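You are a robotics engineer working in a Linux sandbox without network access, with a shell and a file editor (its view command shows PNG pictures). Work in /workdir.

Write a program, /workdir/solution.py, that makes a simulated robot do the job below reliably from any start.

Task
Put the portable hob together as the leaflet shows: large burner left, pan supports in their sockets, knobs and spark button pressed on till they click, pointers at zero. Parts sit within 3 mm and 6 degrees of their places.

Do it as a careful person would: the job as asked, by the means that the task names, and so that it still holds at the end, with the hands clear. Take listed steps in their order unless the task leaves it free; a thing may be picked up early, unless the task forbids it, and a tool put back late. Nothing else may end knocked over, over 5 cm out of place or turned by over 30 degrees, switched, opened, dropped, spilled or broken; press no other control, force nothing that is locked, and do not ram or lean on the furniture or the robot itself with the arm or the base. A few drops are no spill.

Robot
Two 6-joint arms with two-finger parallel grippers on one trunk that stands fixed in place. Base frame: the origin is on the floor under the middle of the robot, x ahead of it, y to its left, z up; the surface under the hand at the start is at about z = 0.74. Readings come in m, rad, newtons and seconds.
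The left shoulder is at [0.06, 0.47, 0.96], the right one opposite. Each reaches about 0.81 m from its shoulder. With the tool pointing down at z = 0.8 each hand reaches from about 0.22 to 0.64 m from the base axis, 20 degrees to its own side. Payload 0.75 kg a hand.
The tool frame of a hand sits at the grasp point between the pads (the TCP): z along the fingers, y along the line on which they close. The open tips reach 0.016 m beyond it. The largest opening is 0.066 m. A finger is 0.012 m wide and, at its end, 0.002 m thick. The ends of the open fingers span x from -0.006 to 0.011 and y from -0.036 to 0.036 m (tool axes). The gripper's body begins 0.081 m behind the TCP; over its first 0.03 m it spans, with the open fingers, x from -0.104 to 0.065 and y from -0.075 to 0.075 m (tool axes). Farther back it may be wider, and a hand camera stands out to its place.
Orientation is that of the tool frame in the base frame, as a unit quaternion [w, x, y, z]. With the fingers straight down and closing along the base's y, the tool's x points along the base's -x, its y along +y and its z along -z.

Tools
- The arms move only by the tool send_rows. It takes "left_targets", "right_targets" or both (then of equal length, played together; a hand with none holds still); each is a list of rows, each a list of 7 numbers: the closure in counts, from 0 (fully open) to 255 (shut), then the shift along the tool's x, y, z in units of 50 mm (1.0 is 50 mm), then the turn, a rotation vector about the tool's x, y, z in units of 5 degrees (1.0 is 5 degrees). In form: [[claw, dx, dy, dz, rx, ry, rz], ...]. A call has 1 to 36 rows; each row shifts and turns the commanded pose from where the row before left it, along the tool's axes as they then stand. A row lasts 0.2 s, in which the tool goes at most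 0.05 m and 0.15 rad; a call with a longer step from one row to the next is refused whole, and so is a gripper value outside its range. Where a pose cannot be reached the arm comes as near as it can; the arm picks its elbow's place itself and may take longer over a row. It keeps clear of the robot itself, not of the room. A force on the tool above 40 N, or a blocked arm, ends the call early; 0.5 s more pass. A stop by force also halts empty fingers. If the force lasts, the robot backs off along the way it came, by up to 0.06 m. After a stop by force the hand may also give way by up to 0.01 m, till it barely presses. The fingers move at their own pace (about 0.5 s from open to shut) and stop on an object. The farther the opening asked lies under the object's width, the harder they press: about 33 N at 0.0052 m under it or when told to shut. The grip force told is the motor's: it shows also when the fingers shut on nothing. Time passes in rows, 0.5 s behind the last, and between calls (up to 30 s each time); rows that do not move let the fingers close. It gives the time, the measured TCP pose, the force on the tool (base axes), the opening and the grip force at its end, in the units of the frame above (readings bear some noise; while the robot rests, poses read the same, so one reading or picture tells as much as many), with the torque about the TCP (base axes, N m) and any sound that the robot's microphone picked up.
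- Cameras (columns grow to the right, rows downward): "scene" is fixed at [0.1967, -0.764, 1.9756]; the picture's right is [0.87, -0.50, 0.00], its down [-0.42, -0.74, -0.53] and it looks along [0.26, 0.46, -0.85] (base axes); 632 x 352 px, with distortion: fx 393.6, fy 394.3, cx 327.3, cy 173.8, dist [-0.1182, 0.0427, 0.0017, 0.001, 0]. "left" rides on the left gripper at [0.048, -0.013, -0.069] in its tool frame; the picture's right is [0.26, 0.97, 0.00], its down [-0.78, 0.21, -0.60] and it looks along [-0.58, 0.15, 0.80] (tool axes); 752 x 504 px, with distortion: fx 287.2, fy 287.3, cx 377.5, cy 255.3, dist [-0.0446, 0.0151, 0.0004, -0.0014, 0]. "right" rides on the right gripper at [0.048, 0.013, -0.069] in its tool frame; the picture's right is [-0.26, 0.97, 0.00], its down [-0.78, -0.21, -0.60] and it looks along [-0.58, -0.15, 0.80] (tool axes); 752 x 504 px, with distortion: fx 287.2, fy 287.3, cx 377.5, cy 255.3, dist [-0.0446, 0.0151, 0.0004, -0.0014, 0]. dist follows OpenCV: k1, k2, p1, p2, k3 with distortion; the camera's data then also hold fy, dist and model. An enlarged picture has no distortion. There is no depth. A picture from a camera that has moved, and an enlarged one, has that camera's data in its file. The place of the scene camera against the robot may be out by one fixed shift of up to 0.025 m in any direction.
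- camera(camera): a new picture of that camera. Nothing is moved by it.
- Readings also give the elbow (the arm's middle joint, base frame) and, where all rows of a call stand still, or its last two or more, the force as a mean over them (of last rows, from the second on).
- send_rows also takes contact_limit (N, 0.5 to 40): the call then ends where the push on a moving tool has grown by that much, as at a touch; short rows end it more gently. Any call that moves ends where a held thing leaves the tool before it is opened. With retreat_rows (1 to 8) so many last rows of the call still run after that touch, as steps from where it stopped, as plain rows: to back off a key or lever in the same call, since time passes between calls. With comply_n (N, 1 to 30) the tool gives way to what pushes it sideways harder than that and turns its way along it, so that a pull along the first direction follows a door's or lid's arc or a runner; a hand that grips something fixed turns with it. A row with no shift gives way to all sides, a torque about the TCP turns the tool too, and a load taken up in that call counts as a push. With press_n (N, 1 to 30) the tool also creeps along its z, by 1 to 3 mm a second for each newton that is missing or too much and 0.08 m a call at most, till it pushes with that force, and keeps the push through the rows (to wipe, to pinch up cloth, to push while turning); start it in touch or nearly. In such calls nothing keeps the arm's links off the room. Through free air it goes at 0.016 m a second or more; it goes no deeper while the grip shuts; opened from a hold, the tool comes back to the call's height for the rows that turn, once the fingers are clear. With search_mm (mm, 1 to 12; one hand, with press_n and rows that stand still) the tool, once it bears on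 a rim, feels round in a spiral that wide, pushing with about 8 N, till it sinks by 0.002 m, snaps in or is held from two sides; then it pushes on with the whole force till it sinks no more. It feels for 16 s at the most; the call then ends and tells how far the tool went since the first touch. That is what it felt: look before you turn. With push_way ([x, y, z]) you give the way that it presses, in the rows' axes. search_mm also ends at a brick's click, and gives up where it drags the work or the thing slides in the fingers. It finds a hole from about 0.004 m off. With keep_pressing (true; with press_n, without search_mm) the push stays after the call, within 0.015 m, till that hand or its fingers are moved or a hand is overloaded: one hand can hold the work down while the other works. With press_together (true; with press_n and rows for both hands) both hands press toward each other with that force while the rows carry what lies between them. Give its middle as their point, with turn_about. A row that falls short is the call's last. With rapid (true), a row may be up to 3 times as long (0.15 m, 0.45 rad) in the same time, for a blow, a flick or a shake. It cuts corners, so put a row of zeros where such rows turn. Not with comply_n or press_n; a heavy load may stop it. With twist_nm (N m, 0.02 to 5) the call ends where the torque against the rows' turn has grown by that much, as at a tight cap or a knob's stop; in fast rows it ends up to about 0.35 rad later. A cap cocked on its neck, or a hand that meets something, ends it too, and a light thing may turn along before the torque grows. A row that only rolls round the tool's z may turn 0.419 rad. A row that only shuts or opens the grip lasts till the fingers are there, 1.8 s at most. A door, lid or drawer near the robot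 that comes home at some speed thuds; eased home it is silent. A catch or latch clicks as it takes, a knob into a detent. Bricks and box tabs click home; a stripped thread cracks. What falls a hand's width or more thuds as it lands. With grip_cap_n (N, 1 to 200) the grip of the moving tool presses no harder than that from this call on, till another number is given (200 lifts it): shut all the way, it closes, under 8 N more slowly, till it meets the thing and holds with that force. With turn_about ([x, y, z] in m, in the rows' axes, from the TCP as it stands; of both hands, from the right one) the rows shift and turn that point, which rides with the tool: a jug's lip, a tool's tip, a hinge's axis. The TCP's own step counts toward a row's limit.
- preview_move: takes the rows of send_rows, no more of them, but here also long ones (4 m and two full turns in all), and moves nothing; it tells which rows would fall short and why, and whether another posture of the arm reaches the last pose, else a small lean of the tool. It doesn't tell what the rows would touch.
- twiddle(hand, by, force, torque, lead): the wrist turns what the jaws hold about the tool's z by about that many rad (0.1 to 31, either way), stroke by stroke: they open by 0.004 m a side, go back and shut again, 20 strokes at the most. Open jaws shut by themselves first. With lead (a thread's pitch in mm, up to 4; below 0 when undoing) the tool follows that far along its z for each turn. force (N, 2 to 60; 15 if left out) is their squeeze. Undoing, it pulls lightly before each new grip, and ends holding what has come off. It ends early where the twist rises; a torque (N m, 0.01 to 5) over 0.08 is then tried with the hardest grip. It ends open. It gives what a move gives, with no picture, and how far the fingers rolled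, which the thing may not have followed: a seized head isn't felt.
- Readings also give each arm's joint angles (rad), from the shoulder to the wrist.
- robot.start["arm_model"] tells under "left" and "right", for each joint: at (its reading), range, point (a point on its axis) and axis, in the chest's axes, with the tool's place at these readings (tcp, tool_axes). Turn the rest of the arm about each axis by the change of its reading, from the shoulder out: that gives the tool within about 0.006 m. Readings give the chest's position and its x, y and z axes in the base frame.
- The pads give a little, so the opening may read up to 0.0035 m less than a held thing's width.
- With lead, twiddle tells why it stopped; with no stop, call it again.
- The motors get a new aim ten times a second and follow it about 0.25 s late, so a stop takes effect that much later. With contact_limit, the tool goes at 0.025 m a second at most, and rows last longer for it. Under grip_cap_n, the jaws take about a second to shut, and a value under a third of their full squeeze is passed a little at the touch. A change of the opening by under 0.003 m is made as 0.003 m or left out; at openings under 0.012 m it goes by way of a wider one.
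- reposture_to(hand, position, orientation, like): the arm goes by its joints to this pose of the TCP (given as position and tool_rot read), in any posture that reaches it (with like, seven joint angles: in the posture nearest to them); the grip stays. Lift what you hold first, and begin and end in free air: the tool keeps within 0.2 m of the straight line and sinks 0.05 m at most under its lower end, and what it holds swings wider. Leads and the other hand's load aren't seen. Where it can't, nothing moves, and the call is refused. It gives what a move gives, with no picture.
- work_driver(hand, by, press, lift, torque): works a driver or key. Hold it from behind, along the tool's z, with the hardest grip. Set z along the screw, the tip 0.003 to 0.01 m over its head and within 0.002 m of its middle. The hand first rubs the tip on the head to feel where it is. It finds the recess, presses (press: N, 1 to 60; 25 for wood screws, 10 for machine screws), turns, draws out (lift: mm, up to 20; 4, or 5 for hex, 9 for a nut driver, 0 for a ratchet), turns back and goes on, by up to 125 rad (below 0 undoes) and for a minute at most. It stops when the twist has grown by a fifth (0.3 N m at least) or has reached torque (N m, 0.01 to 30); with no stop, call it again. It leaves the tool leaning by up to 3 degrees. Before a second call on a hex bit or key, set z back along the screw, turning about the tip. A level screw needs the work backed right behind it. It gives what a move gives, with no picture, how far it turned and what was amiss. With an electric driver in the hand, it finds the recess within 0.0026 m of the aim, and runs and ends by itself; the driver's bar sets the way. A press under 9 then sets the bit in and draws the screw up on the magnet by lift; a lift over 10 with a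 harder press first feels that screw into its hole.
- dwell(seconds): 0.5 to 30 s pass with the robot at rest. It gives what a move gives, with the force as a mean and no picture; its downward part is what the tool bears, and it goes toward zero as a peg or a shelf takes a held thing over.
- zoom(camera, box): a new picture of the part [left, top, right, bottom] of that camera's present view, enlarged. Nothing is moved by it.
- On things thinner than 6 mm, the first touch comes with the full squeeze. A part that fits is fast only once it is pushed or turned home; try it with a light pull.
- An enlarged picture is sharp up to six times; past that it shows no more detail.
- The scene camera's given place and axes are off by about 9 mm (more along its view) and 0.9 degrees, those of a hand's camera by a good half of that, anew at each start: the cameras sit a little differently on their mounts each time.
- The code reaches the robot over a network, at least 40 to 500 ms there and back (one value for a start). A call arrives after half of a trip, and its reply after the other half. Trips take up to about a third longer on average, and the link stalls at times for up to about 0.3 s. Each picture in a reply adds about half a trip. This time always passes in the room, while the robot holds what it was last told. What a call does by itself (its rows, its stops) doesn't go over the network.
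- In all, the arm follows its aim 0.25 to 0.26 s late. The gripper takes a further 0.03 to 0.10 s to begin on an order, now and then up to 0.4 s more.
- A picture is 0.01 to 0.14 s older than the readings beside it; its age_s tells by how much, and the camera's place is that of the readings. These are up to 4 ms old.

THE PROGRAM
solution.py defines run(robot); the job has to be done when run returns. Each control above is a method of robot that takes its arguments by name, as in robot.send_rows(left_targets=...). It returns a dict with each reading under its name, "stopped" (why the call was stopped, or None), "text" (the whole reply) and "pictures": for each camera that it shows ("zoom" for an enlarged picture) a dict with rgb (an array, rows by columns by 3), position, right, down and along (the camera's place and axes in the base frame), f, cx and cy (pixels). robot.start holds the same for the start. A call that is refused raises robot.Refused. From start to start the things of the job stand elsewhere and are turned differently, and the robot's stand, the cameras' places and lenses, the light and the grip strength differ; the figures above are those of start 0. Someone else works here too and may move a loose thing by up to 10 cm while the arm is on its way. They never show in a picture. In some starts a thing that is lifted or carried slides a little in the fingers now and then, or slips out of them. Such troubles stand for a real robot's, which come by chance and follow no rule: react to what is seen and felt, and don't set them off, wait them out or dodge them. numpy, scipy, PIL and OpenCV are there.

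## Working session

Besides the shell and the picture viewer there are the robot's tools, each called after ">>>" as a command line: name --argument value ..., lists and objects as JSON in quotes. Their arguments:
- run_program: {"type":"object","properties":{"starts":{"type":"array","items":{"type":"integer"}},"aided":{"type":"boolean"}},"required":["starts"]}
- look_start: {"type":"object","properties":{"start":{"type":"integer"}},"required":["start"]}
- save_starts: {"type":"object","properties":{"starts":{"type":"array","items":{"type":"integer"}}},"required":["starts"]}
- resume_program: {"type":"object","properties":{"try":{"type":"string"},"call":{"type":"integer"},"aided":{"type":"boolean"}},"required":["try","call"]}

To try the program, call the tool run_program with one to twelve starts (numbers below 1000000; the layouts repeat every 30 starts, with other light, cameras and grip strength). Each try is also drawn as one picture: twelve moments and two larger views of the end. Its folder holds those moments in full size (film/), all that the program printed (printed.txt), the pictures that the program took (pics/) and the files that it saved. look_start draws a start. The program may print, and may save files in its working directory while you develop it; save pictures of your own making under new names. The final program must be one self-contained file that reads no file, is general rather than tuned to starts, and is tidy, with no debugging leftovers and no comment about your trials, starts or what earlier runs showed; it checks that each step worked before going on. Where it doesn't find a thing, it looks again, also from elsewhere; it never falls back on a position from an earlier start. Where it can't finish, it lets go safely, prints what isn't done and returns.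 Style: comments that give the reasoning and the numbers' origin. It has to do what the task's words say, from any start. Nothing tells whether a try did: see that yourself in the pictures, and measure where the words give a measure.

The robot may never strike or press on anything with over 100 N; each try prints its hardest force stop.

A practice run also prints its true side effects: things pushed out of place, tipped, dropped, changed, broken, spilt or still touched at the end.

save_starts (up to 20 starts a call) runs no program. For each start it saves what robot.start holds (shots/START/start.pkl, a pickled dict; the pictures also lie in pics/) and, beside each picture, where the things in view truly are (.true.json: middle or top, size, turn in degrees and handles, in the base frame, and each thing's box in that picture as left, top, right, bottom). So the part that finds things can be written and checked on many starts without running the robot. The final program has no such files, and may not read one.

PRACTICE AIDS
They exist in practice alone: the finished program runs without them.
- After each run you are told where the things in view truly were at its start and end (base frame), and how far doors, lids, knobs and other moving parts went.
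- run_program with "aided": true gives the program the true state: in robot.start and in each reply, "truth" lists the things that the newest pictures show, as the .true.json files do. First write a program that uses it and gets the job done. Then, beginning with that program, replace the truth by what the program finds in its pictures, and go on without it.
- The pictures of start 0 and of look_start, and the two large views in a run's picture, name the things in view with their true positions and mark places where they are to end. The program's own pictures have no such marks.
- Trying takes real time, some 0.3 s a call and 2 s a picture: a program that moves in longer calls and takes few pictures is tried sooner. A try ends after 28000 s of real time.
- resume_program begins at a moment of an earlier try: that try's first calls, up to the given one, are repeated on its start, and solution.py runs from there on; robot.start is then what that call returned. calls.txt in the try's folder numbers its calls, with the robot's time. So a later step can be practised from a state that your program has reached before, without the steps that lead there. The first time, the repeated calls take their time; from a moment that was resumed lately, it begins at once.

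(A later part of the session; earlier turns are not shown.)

```bash
cd /workdir && cat src/c_hob.py src/c_parts.py
```

```text
# ---------------------------------------------------------------- the hob
# Its frame lies on its top, midway between the burners, x to the back and y to the left.
# All sizes of the hob and its parts were measured in enlarged pictures.

TABLE = 740.0            # height of the work surface, from the robot's description
BOARD = TABLE + 8        # the boards that the parts lie on
HOB_TOP = TABLE + 57
LEFT, RIGHT = 90.0, -90.0          # y of the burners and of their knobs
SOCKET = 48.1                      # the sockets lie this far from a burner in x and in y
SPINDLE_X = -120.0
SOCKETS = [(x, y + dy) for y in (LEFT, RIGHT) for x in (SOCKET, -SOCKET) for dy in (SOCKET, -SOCKET)]
HOB_MIDDLE, HOB_HALF = np.array([-23, 0, -30]), np.array([129, 185, 30])           # its body
HOB_COLUMNS = np.array([(0, y, 19, 16) for y in (LEFT, RIGHT)] + [(x, y, 7, 6.5) for x, y in SOCKETS]
                       + [(SPINDLE_X, y, 3, 12) for y in (LEFT, 0, RIGHT)])         # x, y, radius, height
LEAFLET_X, LEAFLET_HALF = 135.0, 330.0       # the leaflet's foot is at least this far back, and within this y
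DARK_SPOTS = np.array(SOCKETS + [(-89.7, y) for y in (LEFT, RIGHT)])             # sockets and printed zeros
RED_SPOTS = np.array([(x, y + dy) for y in (LEFT, RIGHT) for x, dy in ((-117.2, 27.15), (-143, 0))])


def on_table(hob):
    """The hob's pose with the height and the level that the table gives it."""
    return shift(hob[0, 3], hob[1, 3], HOB_TOP) @ turn(2, yaw_of(hob))


def over_hob(X):
    """Which points, given in the hob's frame, lie over its top."""
    return np.all(np.abs(X - HOB_MIDDLE)[..., :2] < HOB_HALF[:2], axis=-1)


def hob_hides(eye, X):
    """Which points the hob's body and the burners' bosses hide from the eye."""
    body = np.c_[np.vstack([np.eye(3), -np.eye(3)]), np.r_[HOB_HALF + HOB_MIDDLE - [0, 0, 5], HOB_HALF - HOB_MIDDLE]]
    bosses = [hidden_by(prism(21, 0, 17), eye - [0, y, 0], X - [0, y, 0]) for y in (LEFT, RIGHT)]
    return np.any([hidden_by(body, eye, X), *bosses], axis=0)


def hob_marks():
    """The printed zero and the two red flames round each spindle."""
    a = np.arange(20) * np.pi / 10
    rounded = np.c_[np.cos(a), np.sin(a)]
    rounded = np.sign(rounded) * np.abs(rounded) ** (2 / 2.6) * [6.25, 4.13]     # a superellipse
    marks = []
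    for y in (LEFT, RIGHT):
        marks.append(polygon(rounded + [-89.7, y + 0.4], 0, 1, 1))
        for dy, tip, widest, end, half in ((27.15, -107.9, -119.9, -123.7, 4.4), (0.05, -137.2, -144.4, -147.1, 2.23)):
            marks.append(polygon([(tip, y + dy), (widest, y + dy + half), (end, y + dy), (widest, y + dy - half)], 0, 1))
    return np.vstack(marks)


HOB_MARKS = hob_marks()


def hob_outline(eye):
    bosses = [circle(r, 15.8, contrast, 32, (0, y)) for y in (LEFT, RIGHT) for r, contrast in ((17.5, 0), (11.9, 1))]
    return np.vstack([HOB_MARKS] + bosses + [drum(6.95, 0, 6.45, eye, 1, 32, centre) for centre in SOCKETS])


def spots_on_white(view):
    """The pixels of small dark and of small red spots on a white ground."""
    grey = view.rgb.mean(axis=2)
    ground = cv2.morphologyEx(cv2.GaussianBlur(grey, (0, 0), 1), cv2.MORPH_CLOSE, np.ones((61, 61)))
    red, green = view.rgb[..., 0], view.rgb[..., 1]
    is_red = (red - green > 0.25 * ground) & (red > 1.5 * green)
    kinds = []
    for mask in ((grey < 0.55 * ground) & ~is_red, is_red):
        _, _, stats, middles = cv2.connectedComponentsWithStats(ndimage.binary_fill_holes(mask).astype(np.uint8))
        spots = []
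        for (_, _, width, height, area), middle in zip(stats[1:], middles[1:]):
            if 10 <= area <= 4000 and area > 0.3 * width * height:
                round_it = middle + ring_points(0.5 * max(width, height) + 4, 0, 16)[:, :2]
                colour = np.median(view.sample(round_it), axis=0)
                if colour.min() > max(0.75 * colour.max(), 70):
                    spots.append(middle)
        kinds.append(np.array(spots).reshape(-1, 2))
    return kinds


def find_hob(view):
    """The hob's pose from its pattern of spots, wherever it stands and with a camera some degrees off."""
    dark, red = spots_on_white(view)
    pixels = np.vstack([dark, red])
    if len(pixels) < 6:
        return None
    seen = view.on_level(pixels, HOB_TOP)[:, :2] @ [1, 1j]
    model = np.vstack([DARK_SPOTS, RED_SPOTS]) @ [1, 1j]
    other_kind = (np.arange(len(model)) < len(DARK_SPOTS))[:, None] != (np.arange(len(seen)) < len(dark))
    # Two pairs of spots fix a turn, a shift and a scale; the other spots vote.
    m, s = np.nonzero(~other_kind)
    i, j = np.triu_indices(len(m), 1)
    apart = np.abs(model[m[j]] - model[m[i]]) > 80
    i, j = i[apart], j[apart]
    factor = (seen[s[j]] - seen[s[i]]) / (model[m[j]] - model[m[i]])
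    likely = (np.abs(np.abs(factor) - 1) < 0.25) & (factor.real > 0)       # the knobs face the robot
    if not likely.any():
        return None
    factor, origin = factor[likely], (seen[s[i]] - factor * model[m[i]])[likely]
    misses = np.abs((origin[:, None] + factor[:, None] * model)[..., None] - seen) + 1e3 * other_kind
    best = np.argmax(np.maximum(0, 1 - (misses.min(axis=2) / 14) ** 2).sum(axis=1))
    hit = misses[best].min(axis=1) < 14
    if hit.sum() < 6:
        return None
    spots = np.c_[model.real, model.imag, 3.0 * (np.arange(len(model)) < len(SOCKETS))][hit]
    pixels = pixels[misses[best].argmin(axis=1)][hit]
    start = shift(origin[best].real, origin[best].imag, HOB_TOP) @ turn(2, np.angle(factor[best]))
    sigma = np.array([0.1, 0.1, 0.3, 50, 50, 30])

    def errors(x):
        return np.r_[(view.project(apply(start @ pose_of(x), spots)) - pixels).ravel(), x / sigma]

    rough = start @ pose_of(least_squares(errors, np.zeros(6), loss='soft_l1', x_scale=sigma).x)
    fit = Fit(view, hob_outline, rough, sigma, search=False)
    return fit if fit.support > 0.5 and fit.count > 80 else None


# ---------------------------------------------------------------- the parts
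# A part's frame lies in the middle of its underside, with z up.

def brightness(colours):
    return float(np.median(colours.max(axis=1))) if len(colours) else np.nan


def tint(colours):
    """The median colour over its strongest channel."""
    colour = np.median(colours, axis=0) + 4 if len(colours) else np.full(3, np.nan)
    return colour / colour.max()


def bar_outline(middle, tangent, width, height, eye):
    """Both silhouette edges of a dark level bar of rectangular section."""
    side = np.cross(tangent, UP)
    right = np.cross(tangent, eye - middle)
    corner = side * np.sign(np.sum(right * side, axis=1))[:, None] * width / 2 + UP * np.sign(right[:, 2:]) * height / 2
    return np.vstack([np.c_[middle + s * corner, tangent, np.full(len(middle), s)] for s in (1, -1)])


class Kind:
    """A sort of part. The defaults are those of a round one that is pinched across its diameter."""

    symmetry = 0          # 0: round; n: the same after 1/n of a turn
    sharpest = 3.0        # pixels per mm beyond which detail only disturbs the outline
    on_top = True         # whether it still lies open when all is done
    clicks = False        # whether it is pressed home
    entry = 5.0           # how far above its seat it meets what guides it
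    sway = 0.2            # how far it may turn in the fingers, as far as a picture can tell
    approach = -UP        # the way the fingers come in; None: along their own length

    def __init__(self, radius, height, grip_height):
        self.radius, self.height, self.grip_height = radius, height, grip_height
        self.key = radius, height                 # the circle (radius, z) by which it is first spotted
        self.width = 2 * radius                   # between the fingers when it is held
        self.opening = min(self.width + 14, FULL_OPENING)
        self.columns = np.array([[0, 0, radius, height]])

    def hides(self, eye, X):
        return hidden_by(prism(self.radius + 1, 0, self.height + 0.5), eye, X)

    def fills(self, opening):
        """Whether shut fingers at that opening hold it; their pads give by up to 3.5 mm."""
        return max(self.width - 4, 0.6) < opening < self.width + 2

    def grips(self):
        """Grip poses and their costs: a leaning hand reaches farther, and with its camera on top it sees best."""
        lean, roll = grid(np.arange(10, 49, 3) * DEG, [0, np.pi]).T
        poses = shift(0, 0, self.grip_height) @ leaning(0, lean, roll)
        return poses, np.where(roll > 0, np.abs(lean - 0.4), 1 + 8 * lean)

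    def hull(self):
        return np.vstack([ring_points(self.radius, self.height / 2, 12), ring_points(self.radius / 2, 0, 6)])


class Liner(Kind):
    entry, approach, on_top = 16.0, None, False

    def __init__(self):
        super().__init__(57.5, 14.0, 7.5)
        self.key, self.width, self.opening = (56.6, 14.0), 2.0, 10.0

    def outline(self, eye):
        floor, skirt, bore = circle(44.7, 2, 0, 64), circle(57.5, 12.3, 0, 80), circle(19.6, 0, 0, 40)
        rise = (eye[2] - 2) / np.maximum(np.sum(np.cross(floor[:, 3:6], UP) * (eye - floor[:, :3]), axis=1), 1e-3)
        edges = [circle(57.5, 14, 0, 80), floor[rise > 1.2], circle(19.6, 2, 0, 40)]
        if norm(eye) < 200:        # from near by the sheet's thickness shows, and one edge could pass for the next
            edges += [circle(55.7, 14, 0, 80), skirt[facing(skirt, eye)], bore[~facing(bore, eye)]]
        return np.vstack(edges)

    def hides(self, eye, X):
        on_floor = eye + (X - eye) * np.minimum((eye[2] - 2) / (eye[2] - X[:, 2:]), 1)
        return super().hides(eye, X) & (norm(on_floor[:, :2]) > 19) & (X[:, 2] < norm(X[:, :2]).clip(47) - 43)

    def plausible(self, view, T):
        return tint(view.colours(apply(T, ring_points(33, 2, 24)))).min() > 0.7

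    def grips(self):
        """Too wide for the hand, it is taken by its wall, which slopes at 47 degrees, 8 mm down from the rim."""
        return shift(-51.1, 0, self.grip_height) @ leaning(0, 43.3 * DEG, np.array([1, -1]) * np.pi / 2), np.zeros(2)

    def hull(self):
        return np.vstack([ring_points(57.5, 12, 24), ring_points(45, 0, 24), ring_points(25, 0, 8)])


class Head(Kind):
    entry, on_top = 16.0, False

    def __init__(self, radius):
        super().__init__(radius, 33.0, 26.5)

    def outline(self, eye):
        return np.vstack([circle(self.radius, 33, 0, 64), circle(self.radius - 3, 33, 0, 48), circle(7.9, 26.4, 1, 32)])

    def plausible(self, view, T):
        floor = view.colours(apply(T, ring_points(12, 27, 12)))
        return tint(floor).min() > 0.7 and brightness(view.colours(apply(T, ring_points(3, 27, 6)))) < 0.75 * brightness(floor)


class Ring(Kind):
    on_top = False
    sharpest = 1.3        # blurs away the teeth, which are 1.7 mm deep
    sway = 0.004          # the teeth and the bore's wall mimic a tilt

    def __init__(self, radius, bore):
        super().__init__(radius, 16.0, 9.0)
        self.bore, self.key = bore, (radius - 0.8, 16.0)

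    def outline(self, eye):
        foot = circle(self.bore + 1, 0, 0, 48)
        foot = foot[norm(foot[:, :2] + (eye[:2] - foot[:, :2]) * 16 / eye[2]) < self.bore - 0.5]       # seen through the bore
        return np.vstack([circle(self.radius - 0.7, 15.5, 0, 72), circle(self.bore + 0.7, 15.5, 0, 48), foot])

    def plausible(self, view, T):
        red, green, blue = tint(view.colours(apply(T, ring_points((self.radius + self.bore) / 2, 16, 24))))
        return red > 0.95 and green > 0.5 and blue < 0.85 * green


class Cap(Kind):
    sway = 0.004          # a disc's silhouette hardly shows a tilt

    def __init__(self, radius):
        super().__init__(radius, 13.0, 7.5)
        self.key = radius, 9.5

    def outline(self, eye):
        return drum(self.radius, 5.3, 10.8, eye, 0, 96)

    def plausible(self, view, T):
        """Dark, grey and smooth: other round things have edges inside."""
        X = apply(T, np.vstack([ring_points(self.radius * k, 12, 16) for k in (0.15, 0.3, 0.45, 0.6, 0.75)]))
        top, round_it = view.colours(X), view.colours(apply(T, ring_points(self.radius + 10, 0, 24)))
        if not (tint(top).min() > 0.7 and brightness(top) < 0.85 * brightness(round_it)):
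            return False
        return np.mean(norm(view.sample(view.project(X[view.sees(X)]), view.slope(1)))) < 0.43


class Support(Kind):
    """Four legs on a circle of 68 mm, a hoop round them, and a prong inward from the top of each."""

    symmetry, entry = 4, 6.5

    def __init__(self):
        super().__init__(71.0, 61.0, 52.0)
        self.key, self.width, self.opening = (68.0, 22.5), 4.7, 18.0
        prongs = np.vstack([ring_points(r, 61, 4) for r in np.linspace(39, 68, 5)])
        self.columns = np.insert(np.vstack([prongs, ring_points(68, 26, 48)]), 2, 4.0, axis=1)

    def hides(self, eye, X):
        return np.zeros(len(X), bool)          # its bars are thin

    def outline(self, eye):
        hoop = circle(67.9, 22.5, 0, 72)
        hoop = hoop[np.abs(hoop[:, :2]).min(axis=1) > 8]
        bars = [bar_outline(hoop[:, :3], hoop[:, 3:6], 6, 6, eye)]
        for out in ring_points(1, 0, 4):
            prong = line(36 * out + 57.5 * UP, 65 * out + 57.5 * UP, 0, 8, 0.1)
            bars.append(bar_outline(prong[:, :3], prong[:, 3:6], 4.7, 7, eye))
            leg = np.vstack([line(68 * out + a * UP, 68 * out + b * UP, 0, 5, 0.1) for a, b in ((1, 18), (28, 53))])
            right = 2.9 * unit(np.cross(UP, eye - 68 * out))
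            if eye[2] < 5 * norm((eye - 68 * out)[:2]):
                bars += [leg + [*(s * right), 0, 0, 0, s] for s in (1, -1)]
        return np.vstack(bars)

    def plausible(self, view, T):
        hoop, inside = (brightness(view.colours(apply(T, ring_points(r, 22.5, 36)))) for r in (68, 57))
        return hoop < 0.85 * inside

    def grips(self):
        """By a prong, near its inner end, where the weight has the least lever."""
        lean, roll = grid(np.arange(0, 31, 5) * DEG, [0, np.pi]).T
        return shift(-44, 0, self.grip_height) @ leaning(0, lean, roll), 2 * np.abs(lean - 0.45) + 0.5 * (roll == 0)

    def hull(self):
        return np.vstack([ring_points(68, 0, 4), ring_points(70, 19.5, 24), ring_points(36, 54, 4)])


class Knob(Kind):
    """A round foot with a bar on top; the white pointer lies along x."""

    symmetry, clicks, entry, sway = 1, True, 12.0, 0.03

    def __init__(self):
        super().__init__(18.0, 27.4, 17.5)
        self.key, self.width, self.opening = (17.0, 6.5), 11.0, 25.0

    def outline(self, eye):
        foot, shoulder = circle(17.9, 0, 1, 72), circle(16.2, 12.7, 1, 72)
        foot = np.where(facing(foot, eye, 0.13)[:, None], foot, shoulder)
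        bar = np.array([[1, 0, 0, 17], [-1, 0, 0, 17], [0, 1, 0, 6.5], [0, -1, 0, 6.5], [0, 0, 1, 28], [0, 0, -1, -13]])
        pointer = polygon([(2, -1.63), (13.7, -1.63), (13.7, 1.63), (2, 1.63)], 27.4, -1, 6)
        return np.vstack([foot[~hidden_by(bar, eye, foot[:, :3])], pointer])

    def plausible(self, view, T):
        foot, round_it = (brightness(view.colours(apply(T, ring_points(r, z, 16)))) for r, z in ((11, 14.7), (28, 0)))
        pointer = view.colours(apply(T, ring_points(9, 27.4, 36)))
        return foot < 0.55 * round_it and pointer.max(initial=0) > 2.5 * foot

    def grips(self):
        """By the bar, which squares it to the hand, with the fingertips just over the foot."""
        lean, roll = grid(np.arange(-30, 31, 5) * DEG, [0, np.pi]).T
        return shift(0, 0, self.grip_height + 5 * np.abs(np.sin(lean))) @ leaning(0, lean, roll), 2 * np.abs(lean)


class Button(Kind):
    clicks, entry, sway = True, 12.0, 0.004

    def __init__(self):
        super().__init__(9.0, 18.0, 9.0)
        self.key = 9.0, 10.0

    def outline(self, eye):
        return np.vstack([drum(9, 0, 16.2, eye, 0, 48), circle(7.05, 18.2, 0, 24)])

    def plausible(self, view, T):
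        """Red, where glare does not whiten it."""
        colours = view.colours(apply(T, np.vstack([ring_points(r, 12, 12) for r in (2, 4, 6, 8)]))) + 4
        return np.sum(colours[:, 1:].max(axis=1) < 0.55 * colours[:, 0]) > 14

    def grips(self):
        lean, roll = grid(np.arange(0, 41, 5) * DEG, [0, np.pi]).T
        return shift(0, 0, self.grip_height) @ leaning(0, lean, roll), lean + 0.5 * (roll == 0)


def locate(view, kind, start, aside, depth=3.0, tilt=0.008):
    """Fit a part that stands about upright; aside, depth and tilt say how well its pose is known."""
    view = view.reduced(kind.sharpest / view.scale(start[:3, 3]))
    return Fit(view, kind.outline, start, [tilt, tilt, 0.05 if kind.symmetry else 1e-4, aside, aside, depth])


def locate_held(view, kind, start, grip, carried):
    """Fit a part in the fingers, where it may have settled a little if it was carried since the last picture.

    Glare and the hob's edges can fake a larger turn or slide, so that counts only if it fits clearly better.
    """
    view = view.reduced(kind.sharpest / view.scale(start[:3, 3]))

    def fit(turns, shifts, search=True):
        return Fit(view, kind.outline, start, [*np.minimum(turns, kind.sway), *shifts], grip, search)

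    best = fit([0.02, 0.01, 0.03], [1, 0.7, 1]) if carried else fit([0.002] * 3, [0.3] * 3, search=False)
    turned = fit([0.05, 0.1, 0.04], [1.5, 1, 1.5])
    best = turned if turned.support > max(best.support + 0.08, 0.6) else best
    if best.support < (0.55 if carried else 0.3):
        slid = fit([0.07, 0.2, 0.04], [4, 1, 4])
        best = slid if slid.support > max(best.support + 0.2, 0.65) else best
    return best


def headings(view, kind, T):
    """The pose turned so that a knob's pointer or a support's prongs lie on those in the picture."""
    if not kind.symmetry:
        return T
    mark = np.array([[6, 0, 27.4], [9, 0, 27.4], [12, 0, 27.4]] if kind.symmetry == 1 else
                    np.vstack([ring_points(r, 60, 4) for r in range(40, 68, 4)]), float)
    turned = T @ turn(2, np.arange(0, 2 * np.pi / kind.symmetry, 1.5 * DEG))
    light = view.sample(view.project(apply(turned, mark))).max(axis=-1).mean(axis=-1)
    light = ndimage.gaussian_filter1d(light, 2, mode='wrap')
    return turned[np.argmax(light) if kind.symmetry == 1 else np.argmin(light)]


def spot(view, kind, level):
    """All parts of a kind that stand upright at that level: circles of the right size, then checked closely."""
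    radius, height = kind.key
    cell, half = 1.5, 280                # the picture is laid flat on the circle's level, 840 mm square
    steps = cell * np.arange(-half, half)
    plane = grid(view.eye[0] + steps, view.eye[1] + steps, [level + height])
    pixels = view.project(plane).reshape(2 * half, 2 * half, 2)
    inside = np.all((pixels > 0) & (pixels < view.rgb.shape[1::-1]), axis=-1)
    gy, gx = np.moveaxis(slope_of(view.sample(pixels), 1.5) * inside[..., None], -1, 0)
    doubled = (gx + 1j * gy) ** 2 / (np.hypot(gx, gy) + 1e-6)     # doubling the angle drops the edge's sign
    reach = np.arange(-int(radius / cell) - 4, int(radius / cell) + 5) * cell
    offset = reach[:, None] + 1j * reach
    bands = (radius - 3.5, radius + 3.5) if kind.symmetry == 4 else (radius,)
    kernel = sum(np.exp(-((np.abs(offset) - band) / 1.5) ** 2) for band in bands)
    kernel = kernel / kernel.sum() * np.exp(2j * np.angle(offset))
    score = sum(cv2.filter2D(np.float32(part(doubled)), -1, np.float32(part(kernel))) for part in (np.real, np.imag))
    peaks = np.flatnonzero((score > 0.22) & (score == ndimage.maximum_filter(score, int(radius / cell) | 1)))
    fits = []
    for peak in peaks[np.argsort(-score.ravel()[peaks])][:12]:
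        T = shift(plane[peak] - height * UP)
        if unit(view.eye - plane[peak])[2] > 0.68 and kind.plausible(view, T):      # flatter views deceive
            fit = locate(view, kind, headings(view, kind, T), 2.5)
            fit = locate(view, kind, headings(view, kind, fit.pose), 1.5) if kind.symmetry else fit
            whole = len(kind.outline(apply(inv(fit.pose), view.eye)))
            sound = fit.support > 0.65 and fit.count > 0.45 * whole and abs(fit.pose[2, 3] - level) < 10
            if sound and kind.plausible(view, fit.pose):
                fits.append(fit)
    return fits
```

```bash
cd /workdir && cat src/d_hand.py src/e_arm.py src/f_room.py
```

```text
# ---------------------------------------------------------------- the hand
# The grip frame has the tool's axes; its origin is midway between the very ends of the fingers.

def claw_for(opening):
    return float(np.clip(255 * (1 - opening / FULL_OPENING), 0, 255))


def finger_outline(opening):
    """The edges near both fingertips that the hand's camera sees against the ground."""
    lines = []
    for side in (1, -1):
        front, back = np.array([4.95, side * opening / 2, 0]), np.array([-4.95, side * opening / 2, 0])
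        outer = front + [0, side * 2.1, 0]
        chain = [(outer + 24 * np.array([0.203, side * 0.437, -1]), outer), (front, back),
                 (back, back + 30 * np.array([-0.358, side * 0.1, -1]))]
        lines += [line(a, b, side, 16, 0.12) for a, b in chain]
    return np.vstack(lines)


def finger_solids(opening, margin=1.2):
    """Each finger as a wedge, with the block at its root."""
    solids = []
    for side in (1, -1):
        wedge = np.array([[0, 0, 1, 0], [0, -1, -0.1, 0], [0, 1, 0.437, 2.1], [-1, 0, 0.358, 4.95],
                          [1, 0, 0.37, 4.95], [1, 0.47, 0.41, 5.95]])
        root = np.array([[0, 0, 1, -50], [0, -1, -0.1, 0], [0, 1, 0, 45], [-1, 0, 0, 35], [1, 0, 0.2, 13]])
        for planes in (wedge, root):
            planes = np.vstack([planes, [0, 0, -1, 62.0]])          # cut off before the camera
            planes[:, 3] += planes[:, 1] * opening / 2 + margin * norm(planes[:, :3])
            solids.append(planes * [1, side, 1, 1])
    return solids


def in_sight(cameras, X):
    """Which points a camera sees well: from above, and beyond the open fingers or between them."""
    c = apply(inv(cameras), X)
    across, down = np.abs(c[..., 0] / c[..., 2]), c[..., 1] / c[..., 2]
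    free = np.where(down < -0.36, (across < 1.1) & (down > -0.76), (across < 0.2) & (down < 0.6))
    return free & (c[..., 2] > 0) & (cameras[:, None, 2, 3] - X[:, 2] > 0.75 * norm(c))


# ---------------------------------------------------------------- the arms

class Setback(Exception):
    """A step did not work out; the part is looked at afresh and tried again."""


class Arm:
    """One arm: its kinematics, the errors of its readings, and moves that allow for its friction.

    Joint angles q are the readings without the dummy third one, signed as on the right arm.
    """

    LIMITS = np.array([[-3.05, -1.81, 0.2, -3.05, 0.0, -3.05], [3.05, 1.22, 3.1, 3.05, 2.19, 3.05]])
    # From comparing commands with readings: how far a joint hangs below its command, per m of the hand's
    # lever; half the band in which friction holds it (the shoulder's grows with the lever); and its scatter.
    SAG = np.array([0, 34, 29, 41, 5, 0]) / 1000
    PLAY, PLAY_PER_LEVER = np.array([[1.1, 0, 8.2, 1.3, 3.3, 2.2], [0, 28, 0, 0, 0, 0]]) / 1000
    SCATTER = np.array([1.2, 3, 6, 4, 4, 4]) / 1000
    STIFFNESS = np.array([300, 290, 300, 90, 90, 90])   # N m per rad, from pressing on a firm top
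    TIP = np.array([2.0, 0.0, 16.0])     # the fingers' ends in the tool frame, from the robot's description
    # Prior spread of the calibration: joint zeros, sag under gravity, shoulder's place, camera's mount.
    SPREAD = np.r_[0.008, 0.02, 0.008, 0.05, 0.05, 0.07, 0.01, 0.015, 0.02, 0.02, 8, 8, 4, np.full(3, 0.012), np.full(3, 8.0)]

    def __init__(self, robot, side):
        self.robot, self.side = robot, side
        model = robot.start['arm_model'][side]
        points = 1000 * np.array(model['point'])
        self.shoulder = points[1] + [0, 0, 1000 * robot.start['chest position'][2]]
        self.signs = np.array([1, 1, 1, 1, 1, 1] if model['axis'][0][2] > 0 else [-1, 1, 1, -1, 1, -1])
        self.upper, self.fore = norm(points[3] - points[1]), norm(points[5] - points[3])
        self.hand = norm(1000 * np.array(model['tcp']) - points[5])
        rise = points[3] - points[1]
        outward = rise[:2] @ unit(points[5, :2] - points[1, :2])
        self.upright = np.arctan2(rise[2], outward) + model['at'][1]     # the upper arm's slope at q = 0
        self.sounds = ''
        self.read(robot.start)

        picture = robot.start['pictures'][side]
        camera = shift(1000 * np.array(picture['position']))
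        camera[:3, :3] = Rotation.from_matrix(np.array([picture[k] for k in ('right', 'down', 'along')]).T).as_matrix()
        self.given_mount = inv(self.forward(self.q)) @ camera
        self.lens = picture['f'], np.array([picture['cx'], picture['cy']]), np.array(picture['rgb'].shape[1::-1])
        self.errors = np.zeros(len(self.SPREAD))
        self.grip_to_camera = shift(-self.TIP) @ self.given_mount
        self.sightings, self.knows_fingertips = [], False

        self.held = None       # the pose in the grip frame of what it holds
        self.command, self.claw = self.q.copy(), 0.0
        self.drift = np.zeros(6)     # what the joints lately were off beyond sag and play

    def read(self, reply):
        self.q = self.signs * np.delete(reply[self.side + '_joint angles'], 2)
        self.opening = 1000 * reply[self.side + '_width']
        self.force = np.array(reply[self.side + '_ft_force'])
        self.sounds += str(reply.get('heard') or '')
        self.reply = reply

    # -- kinematics

    def links(self, q):
        """The frames at the elbow, the wrist and the tool."""
        q = np.moveaxis(q, -1, 0)
        elbow = shift(self.shoulder) @ turn(2, q[0]) @ turn(1, q[1] - self.upright) @ shift(self.upper, 0, 0)
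        wrist = elbow @ turn(1, self.upright + q[2] - np.pi / 2) @ shift(self.fore, 0, 0) @ turn(0, q[3])
        tool = wrist @ turn(1, q[4]) @ turn(0, q[5]) @ shift(self.hand, 0, 0) @ turn(1, np.pi / 2)
        return elbow, wrist, tool

    def forward(self, q):
        return self.links(q)[2]

    def inverse(self, tool):
        """Joint angles (elbow up, wrist bent down) for a tool pose, and by how many mm it is out of reach."""
        wrist = tool[..., :3, 3] - self.hand * tool[..., :3, 2] - self.shoulder
        waist = np.arctan2(wrist[..., 1], wrist[..., 0])
        rise = np.arctan2(wrist[..., 2], norm(wrist[..., :2]))
        a, b = self.upper, self.fore
        span = np.clip(norm(wrist), 150, a + b - 6)       # the last 6 mm would need a straight elbow
        shoulder = self.upright - rise - np.arccos((a * a + span ** 2 - b * b) / (2 * a * span))
        dip = np.arccos((b * b + span ** 2 - a * a) / (2 * b * span)) - rise
        M = turn(1, -dip) @ turn(2, -waist) @ tool @ turn(1, -np.pi / 2)
        q = [waist, shoulder, dip + np.pi / 2 - shoulder, np.arctan2(M[..., 1, 0], -M[..., 2, 0]),
             np.arccos(np.clip(M[..., 0, 0], -1, 1)), np.arctan2(M[..., 0, 1], M[..., 0, 2])]
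        return np.stack(q, -1), np.abs(norm(wrist) - span)

    def levers(self, q):
        """The lever in m that a weight in the hand has about each joint."""
        elbow, wrist, tool = self.links(q)
        joints = [(elbow[..., :3, 1], self.shoulder), (elbow[..., :3, 1], elbow[..., :3, 3]),
                  (wrist[..., :3, 0], wrist[..., :3, 3]), (wrist[..., :3, 1], wrist[..., :3, 3])]
        levers = [np.cross(tool[..., :3, 3] - place, axis)[..., 2] / 1000 for axis, place in joints]
        return np.insert(np.stack(levers, -1), [0, 4], 0, axis=-1)

    def bend(self, q, errors):
        """True minus read joint angles: a zero error, and a give that grows with the lever."""
        return errors[:6] + np.r_[0, errors[6:10], 0] * self.levers(q)

    def camera_at(self, q, errors=None):
        errors = self.errors if errors is None else errors
        return shift(errors[10:13]) @ self.forward(q + self.bend(q, errors)) @ self.given_mount @ pose_of(errors[13:])

    def grip_at(self, q):
        return self.camera_at(q) @ inv(self.grip_to_camera)

    @property
    def grip(self):
        return self.grip_at(self.q)

    def solve(self, grip):
        """The readings at which the grip frame truly has that pose, and whether the arm can go there."""
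        mount = self.given_mount @ pose_of(self.errors[13:])
        true, short = self.inverse(shift(-self.errors[10:13]) @ grip @ self.grip_to_camera @ inv(mount))
        q = true - self.bend(true - self.errors[:6], self.errors)
        q = true - self.bend(q, self.errors)
        # The wrist's two rolls line up at q[4] = 0 and would swing wildly near there.
        free = np.all((q > self.LIMITS[0] + 0.06) & (q < self.LIMITS[1] - 0.06), axis=-1) & (q[..., 4] > 0.14)
        return q, free & (q[..., 2] > 0.36) & (short < 0.5)

    def reach(self, grip, point=(0, 0, 0)):
        """The joint angles for a grip pose. If the arm is too short, the hand leans so that the point still gets there."""
        low, high = self.LIMITS[0] + [0.03, 0.03, 0.12, 0.03, 0.1, 0.03], self.LIMITS[1] - 0.03

        def misses(q):
            miss = inv(grip) @ self.grip_at(q)
            return np.r_[apply(miss, np.array(point)) - point, 20 * vector_of(miss)[:3]]

        return least_squares(misses, np.clip(self.solve(grip)[0], low, high), bounds=(low, high), max_nfev=20).x

    def raised(self, q, height):
        """The joint angles with the tool that much higher, and drawn in if the arm is too short for that."""
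        q = self.inverse(shift(0, 0, height) @ self.forward(q))[0] if height > 0 else q
        return np.clip(q, *self.LIMITS)

    # -- moves

    def send(self, commands, rest=2):
        """Command a list of joint angles, one row each. Returns why the arm was stopped, if it was."""
        rows = []
        for command in commands:
            whole = vector_of(inv(self.forward(self.command)) @ self.forward(command))
            count = int(max(norm(whole[3:]) / 45, norm(whole[:3]) / 0.135)) + 1        # within a row's limits
            poses = self.forward(np.linspace(self.command, command, count + 1))
            rows += [[self.claw, *step[3:] / 50, *step[:3] / (5 * DEG)] for step in vector_of(inv(poses[:-1]) @ poses[1:])]
            self.command = command
        rows = np.array(rows + [[self.claw, 0, 0, 0, 0, 0, 0]] * rest).tolist()
        for first in range(0, len(rows), 36):
            self.read(self.robot.send_rows(**{self.side + '_targets': rows[first:first + 36]}))
            stopped = self.reply['stopped']
            if stopped:
                self.restart()
                return stopped
        return None

    def command_for(self, q, way):
        """The command that brings the joints to q when they move that way (1, -1, or 0 to stay put)."""
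        levers = self.levers(q)
        return q + way * (self.PLAY + self.PLAY_PER_LEVER * np.abs(levers)) - self.SAG * levers - self.drift

    def follow(self, path, pace=10.0, gain=0.6):
        """Go through a list of joint angles at a pace of so many mm a row.

        Where the fingertips end up corrects the drift, by that gain (one number, or one for each of
        x, y and z). The drift changes from place to place, so a long way starts without it.
        """
        commands, start = [], self.q
        self.drift *= np.exp(-(norm(path[-1] - start) / 0.6) ** 2)
        for end in path:
            fine = self.forward(np.linspace(start, end, 9))
            steps = 8 * np.abs(vector_of(inv(fine[:-1]) @ fine[1:]))
            rows = max(norm(steps[:, 3:]).max() / pace, norm(steps[:, :3]).max() / 0.11, np.abs(end - start).max() / 0.15)
            commands += list(self.command_for(np.linspace(start, end, int(rows) + 2), np.clip((end - start) / self.SCATTER, -1, 1)))
            start = end
        stopped = self.send(commands)
        if stopped:
            raise Setback(stopped)
        here, wanted = self.grip[:3, 3], self.grip_at(path[-1])[:3, 3]
        self.drift += np.clip(self.q - self.aim(here + gain * (wanted - here)), -0.012, 0.012)

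    def rates(self, q):
        """Where the fingertips are, and how they move with each joint (3 x 6)."""
        places = self.grip_at(q + 1e-4 * np.eye(7, 6, -1))[:, :3, 3]
        return places[0], (places[1:] - places[0]).T / 1e-4

    def aim(self, place):
        """The joint angles that bring the fingertips to a place, with the wrist as it stands."""
        q = self.q.copy()
        for _ in range(4):
            here, rates = self.rates(q)
            q[:3] += np.clip(np.linalg.solve(rates[:, :3], place - here), -0.15, 0.15)
            q[2] = max(q[2], 0.3)       # short of a straight elbow
        return q

    def push(self, q, force):
        """Bear down from q with so many N: each soft joint is commanded beyond its place by its share of the load."""
        turns = self.rates(q)[1].T @ (-force * UP) / 1000 / self.STIFFNESS
        return self.send(list(np.linspace(self.command, self.command_for(q, np.clip(turns / 0.01, -1, 1)) + turns, 4)[1:]), rest=3)

    def restart(self):
        """Make the commanded pose known: have the robot take the present pose as its aim."""
        self.command = self.command_for(self.q, 0)
        tool = self.forward(self.command)
        x, y, z, w = Rotation.from_matrix(tool[:3, :3]).as_quat()
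        try:
            self.read(self.robot.reposture_to(hand=self.side, position=(tool[:3, 3] / 1000).tolist(), orientation=[w, x, y, z],
                                              like=np.insert(self.signs * self.command, 2, 0).tolist()))
        except self.robot.Refused:
            self.command = self.q.copy()        # a stop leaves the aim about where the arm is

    def set_opening(self, opening, rows=4):
        self.claw = claw_for(opening)
        self.send([], rest=rows)

    # -- pictures

    def look(self, points=None):
        """A picture that is free of distortion, enlarged as far as it still shows the points."""
        f, centre, size = self.lens
        camera = self.camera_at(self.q)
        low, high = np.zeros(2), size.astype(float)
        if points is not None:
            c = apply(inv(camera), points)
            pixels = np.clip(c[:, :2] / np.maximum(c[:, 2:], 1) * f + centre, 0, size)
            half = size / 2 * np.clip(np.max(np.ptp(pixels, axis=0) / size), 1 / 5, 1)
            middle = np.clip((pixels.min(axis=0) + pixels.max(axis=0)) / 2, half, size - half)
            low, high = middle - half, middle + half
        picture = self.robot.zoom(camera=self.side, box=[int(v) for v in (*low, *high)])['pictures']['zoom']
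        return View(picture, camera, [(self.grip, partial(hidden_by, solid)) for solid in finger_solids(self.opening)])

    # -- calibration

    def note_hob(self, fit):
        """Keep a view of the hob for the calibration; the encoders' steps add 0.4 mm and 0.1 degrees of noise."""
        covariance = inv(fit.information + 1e-6 * np.eye(6)) + np.diag([0.0017] * 3 + [0.4] * 3) ** 2
        self.sightings.append((self.q.copy(), inv(fit.view.camera) @ fit.pose, inv(np.linalg.cholesky(covariance))))

    def calibrate(self, hob, trust):
        """Fit the arm's errors and the hob's place (known to trust mm) to all views of the hob."""
        q, seen, weights = (np.array(column) for column in zip(*self.sightings))
        spread = np.r_[self.SPREAD, trust, trust, trust / 200]

        def placed(x):
            return hob @ shift(x[-3], x[-2], 0) @ turn(2, x[-1])

        def misses(y):
            x = y * spread
            miss = vector_of(inv(self.camera_at(q, x[:-3]) @ seen) @ placed(x))
            return np.r_[np.einsum('nij,nj->ni', weights, miss).ravel(), y]

        x = least_squares(misses, np.r_[self.errors, 0, 0, 0] / spread, loss='soft_l1', f_scale=3).x * spread
        self.errors = x[:-3]
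        return placed(x)

    def find_fingertips(self):
        """Measure where the fingertips lie before the camera; wants a bright ground behind them."""
        guess = self.camera_at(self.q) @ inv(self.given_mount @ pose_of(self.errors[13:])) @ shift(self.TIP)
        outline = finger_outline(self.opening)
        view = self.look(apply(guess, np.vstack([outline[:, :3] + [dx, 0, 0] for dx in (-10, 10)])))
        view.blinds = []
        fit = Fit(view, lambda eye: outline, guess, [0.008] * 3 + [5] * 3)
        if fit.support > 0.8:
            self.grip_to_camera, self.knows_fingertips = inv(fit.pose) @ view.camera, True


# ---------------------------------------------------------------- the room, and ways through it

def hand_points(opening):
    """Points on the hand's underside, in the grip frame: fingers, their rail, the camera, the block opposite."""
    back = np.array([0, 3, 6, 10, 15, 21, 28, 36, 45, 55, 66, 78.0])[:, None]
    edges = [((4.95, 0), (0.37, 0.1)), ((-4.95, 0), (-0.36, 0.1)), ((4.95, 2.1), (0.21, 0.44)), ((-4.95, 2.1), (-0.21, 0.44))]
    finger = np.vstack([[x, y + opening / 2, 0] + back * [dx, dy, -1] for (x, y), (dx, dy) in edges])
    rail = grid([-30, 26], np.linspace(-75, 75, 11), [-95])
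    camera = grid([38, 63], [-25, 0, 25], [-82, -105])
    block = grid([-67, -87, -106], [-22, 0, 22], [-106, -130])
    wrist = np.vstack([ring_points(40, z, 8) for z in (-170, -220)])
    return np.vstack([finger, finger * [1, -1, 1], rail, camera, block, wrist])


class Part:
    """One piece of the kit: its seat in the hob's frame, and its pose when it was last seen."""

    def __init__(self, name, kind, x, y, z, yaw=0.0):
        self.name, self.kind, self.seat = name, kind, shift(x, y, z) @ turn(2, yaw)
        self.pose, self.fitted, self.clicked = None, False, False
        self.lost_at = None         # where to look for it when its pose is not known

    def lose(self):
        if self.pose is not None:
            self.pose, self.lost_at = None, self.pose[:3, 3]


def kit():
    """The parts in the leaflet's order. Of each pair, the one that may have to change hands comes first."""
    liner, support, knob = Liner(), Support(), Knob()
    return [Part('right drip liner', liner, 0, RIGHT, 0), Part('left drip liner', liner, 0, LEFT, 0),
            Part('small burner head', Head(22), 0, RIGHT, 0.5), Part('large burner head', Head(29), 0, LEFT, 0.5),
            Part('large flame ring', Ring(29, 19), 0, LEFT, 28), Part('small flame ring', Ring(22, 12), 0, RIGHT, 28),
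            Part('large burner cap', Cap(29), 0, LEFT, 38.5), Part('small burner cap', Cap(22), 0, RIGHT, 38.5),
            Part('left pan support', support, 0, LEFT, 0, 45 * DEG), Part('right pan support', support, 0, RIGHT, 0, 45 * DEG),
            Part('right knob', knob, SPINDLE_X, RIGHT, 1.2), Part('spark button', Button(), SPINDLE_X, 0, 1.2),
            Part('left knob', knob, SPINDLE_X, LEFT, 1.2)]


class Room:
    """What is known to stand on the table."""

    FAR = 50.0      # clearances are not told apart beyond this

    def __init__(self):
        self.hob = None
        self.parts = kit()

    def others(self, part):
        return [other for other in self.parts if other is not part and other.pose is not None]

    def blinds(self, part=None):
        """All parts but that one, as things that block the sight."""
        return [(other.pose, other.kind.hides) for other in self.others(part)]

    def before(self, view, part=None):
        """The view with all that may hide a part: the hob and the other parts."""
        return view.behind(self.blinds(part) + [(self.hob, hob_hides)])

    def move_hob(self, hob):
        """The hob stands loose; where it is shifted, all that is on it goes along."""
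        for part in self.others(None):
            if over_hob(apply(inv(self.hob), part.pose[:3, 3])):
                part.pose = hob @ inv(self.hob) @ part.pose
        self.hob = hob

    def clearance(self, X, part=None):
        """How far each point is from everything but that part."""
        if self.hob is None:
            return np.minimum(X[..., 2] - HOB_TOP - 70, self.FAR)
        on_hob = apply(inv(self.hob), X)
        body = np.max(np.abs(on_hob - HOB_MIDDLE) - HOB_HALF, axis=-1)
        leaflet = np.maximum(0.9 * (LEAFLET_X + 0.45 * (X[..., 2] - TABLE) - on_hob[..., 0]),      # it leans back
                             np.abs(on_hob[..., 1]) - LEAFLET_HALF)
        floor = BOARD if part is None or part.pose is None else np.clip(part.pose[2, 3], TABLE, BOARD)
        gap = np.minimum.reduce([body, leaflet, X[..., 2] - floor]).clip(max=self.FAR)
        groups = [(other.pose, other.kind.columns) for other in self.others(part)] + [(self.hob, HOB_COLUMNS)]
        for T, columns in groups:
            tops, radii = apply(T, columns[:, [0, 1, 3]]), columns[:, 2]
            near = (X[..., 2] < tops[:, 2].max() + gap) & (norm(X[..., :2] - T[:2, 3]) < (norm(columns[:, :2]) + radii).max() + gap)
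            aside = np.abs((X[near][:, :2] @ [1, 1j])[:, None] - tops[:, :2] @ [1, 1j]) - radii
            gap[near] = np.minimum(gap[near], np.maximum(aside, X[near][:, 2:] - tops[:, 2]).min(axis=1))
        return gap

    def costs(self, arm, grips, part):
        """The joint angles for grip poses at a part, and how awkward each is (infinite: not possible)."""
        q, ok = arm.solve(grips)
        points = hand_points(part.kind.opening)
        margin = 1.5 + 0.05 * norm(points)            # the hand's turn is less certain than its place
        room = np.min(self.clearance(apply(grips[ok], points), part) / margin, axis=-1)
        cost = np.full(ok.shape, np.inf)
        strain = 0.15 / q[ok, 4] + 0.3 / (q[ok, 2] - 0.25) + 0.1 * q[ok, 3] ** 2
        cost[ok] = np.where(room > 0.1, 3 / np.abs(room) + 10 * (room < 1) + strain, np.inf)
        return q, cost

    def plan(self, arm, part, source, goal):
        """The best way for an arm to move a part: its cost, and the grip poses in the part's and the goal's frame."""
        kind = part.kind
        holds, effort = kind.grips()
        steps = kind.symmetry or 72
        turns = turn(2, np.arange(steps) * 2 * np.pi / steps)
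        holds = turns @ holds[:, None]
        (q_from, cost_from), (q_to, cost_to) = (self.costs(arm, T @ holds, part) for T in (source, goal))
        total = effort[:, None, None] + cost_from[:, :, None] + cost_to[:, None]
        total += 0.1 * np.abs(q_from[:, :, None] - q_to[:, None]).max(axis=-1)
        grip, i, j = np.unravel_index(np.argmin(total), total.shape)
        return total[grip, i, j], holds[grip, i], holds[grip, j]

    def stops(self, part):
        """Free places on the hob, in its frame, where a part can be put down and taken anew."""
        kind = part.kind
        if kind.entry > 10 and not kind.clicks:          # it has a hole or a stem: on a burner's boss
            twins = [other for other in self.parts if type(other.kind) is type(kind) and other is not part]
            return [twin.seat for twin in twins if twin.pose is None or norm((self.hob @ twin.seat - twin.pose)[:2, 3]) > 40]
        places = [shift(SPINDLE_X, y, 0) for y in (45, -45, 145, -145)]
        rim = ring_points(kind.radius, 5, 16)
        free = [T for T in places if self.clearance(apply(self.hob @ T, rim), part).min() > 4]
        return [T @ turn(2, yaw) for T in free for yaw in np.arange(0, 360 if kind.symmetry else 1, 20) * DEG]

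    def path(self, arm, goal, load=None):
        """Joint angles up, across and down to the goal, no higher than clears the hand and its load."""
        points = hand_points(arm.opening)
        if load is not None:
            points = np.vstack([points, apply(arm.held, load.kind.hull())])
        ends = np.array([arm.q, goal])
        lowest = apply(arm.grip_at(ends), points)[..., 2].min(axis=1)
        at_ends = self.clearance(apply(arm.grip_at(ends), points), load).min(axis=1)
        wanted = 22.0 if np.abs(goal - arm.q).max() > 0.2 else min(at_ends.min() - 2, 22.0)
        for level in lowest.min() + np.arange(0, 260, 10):
            raised = np.array([arm.raised(q, max(level - z, 0)) for q, z in zip(ends, lowest)])
            if self.clearance(apply(arm.grip_at(np.linspace(*raised, 30)), points), load).min() >= wanted:
                break
        return [q for q, z in zip(raised, lowest) if level > z] + [goal]

    def vantages(self, arm, target, distances, margin=30.0):
        """Joint angles from which the camera sees the target past the fingers, and how steeply it looks down."""
        azimuth, lean, roll, distance = grid(np.arange(-7, 8) * 0.25, np.arange(1, 8) * 0.12,
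                                             np.arange(8) * np.pi / 4, distances).T
        grips = leaning(azimuth, lean, roll)
        cameras = grips @ arm.grip_to_camera
        rays = cameras[:, :3, :3] @ unit(np.array([0, -0.42, 1]))
        grips[:, :3, 3] = target - rays * distance[:, None] - cameras[:, :3, 3]
        q, ok = arm.solve(grips)
        ok &= (rays[:, 2] < -0.7) & (np.abs(q[:, 3]) < 2) & (q[:, 4] > 0.3) & (q[:, 2] > 0.45)
        ok[ok] = self.clearance(apply(grips[ok], hand_points(FULL_OPENING))).min(axis=1) >= margin
        return q[ok], -rays[ok, 2]
```

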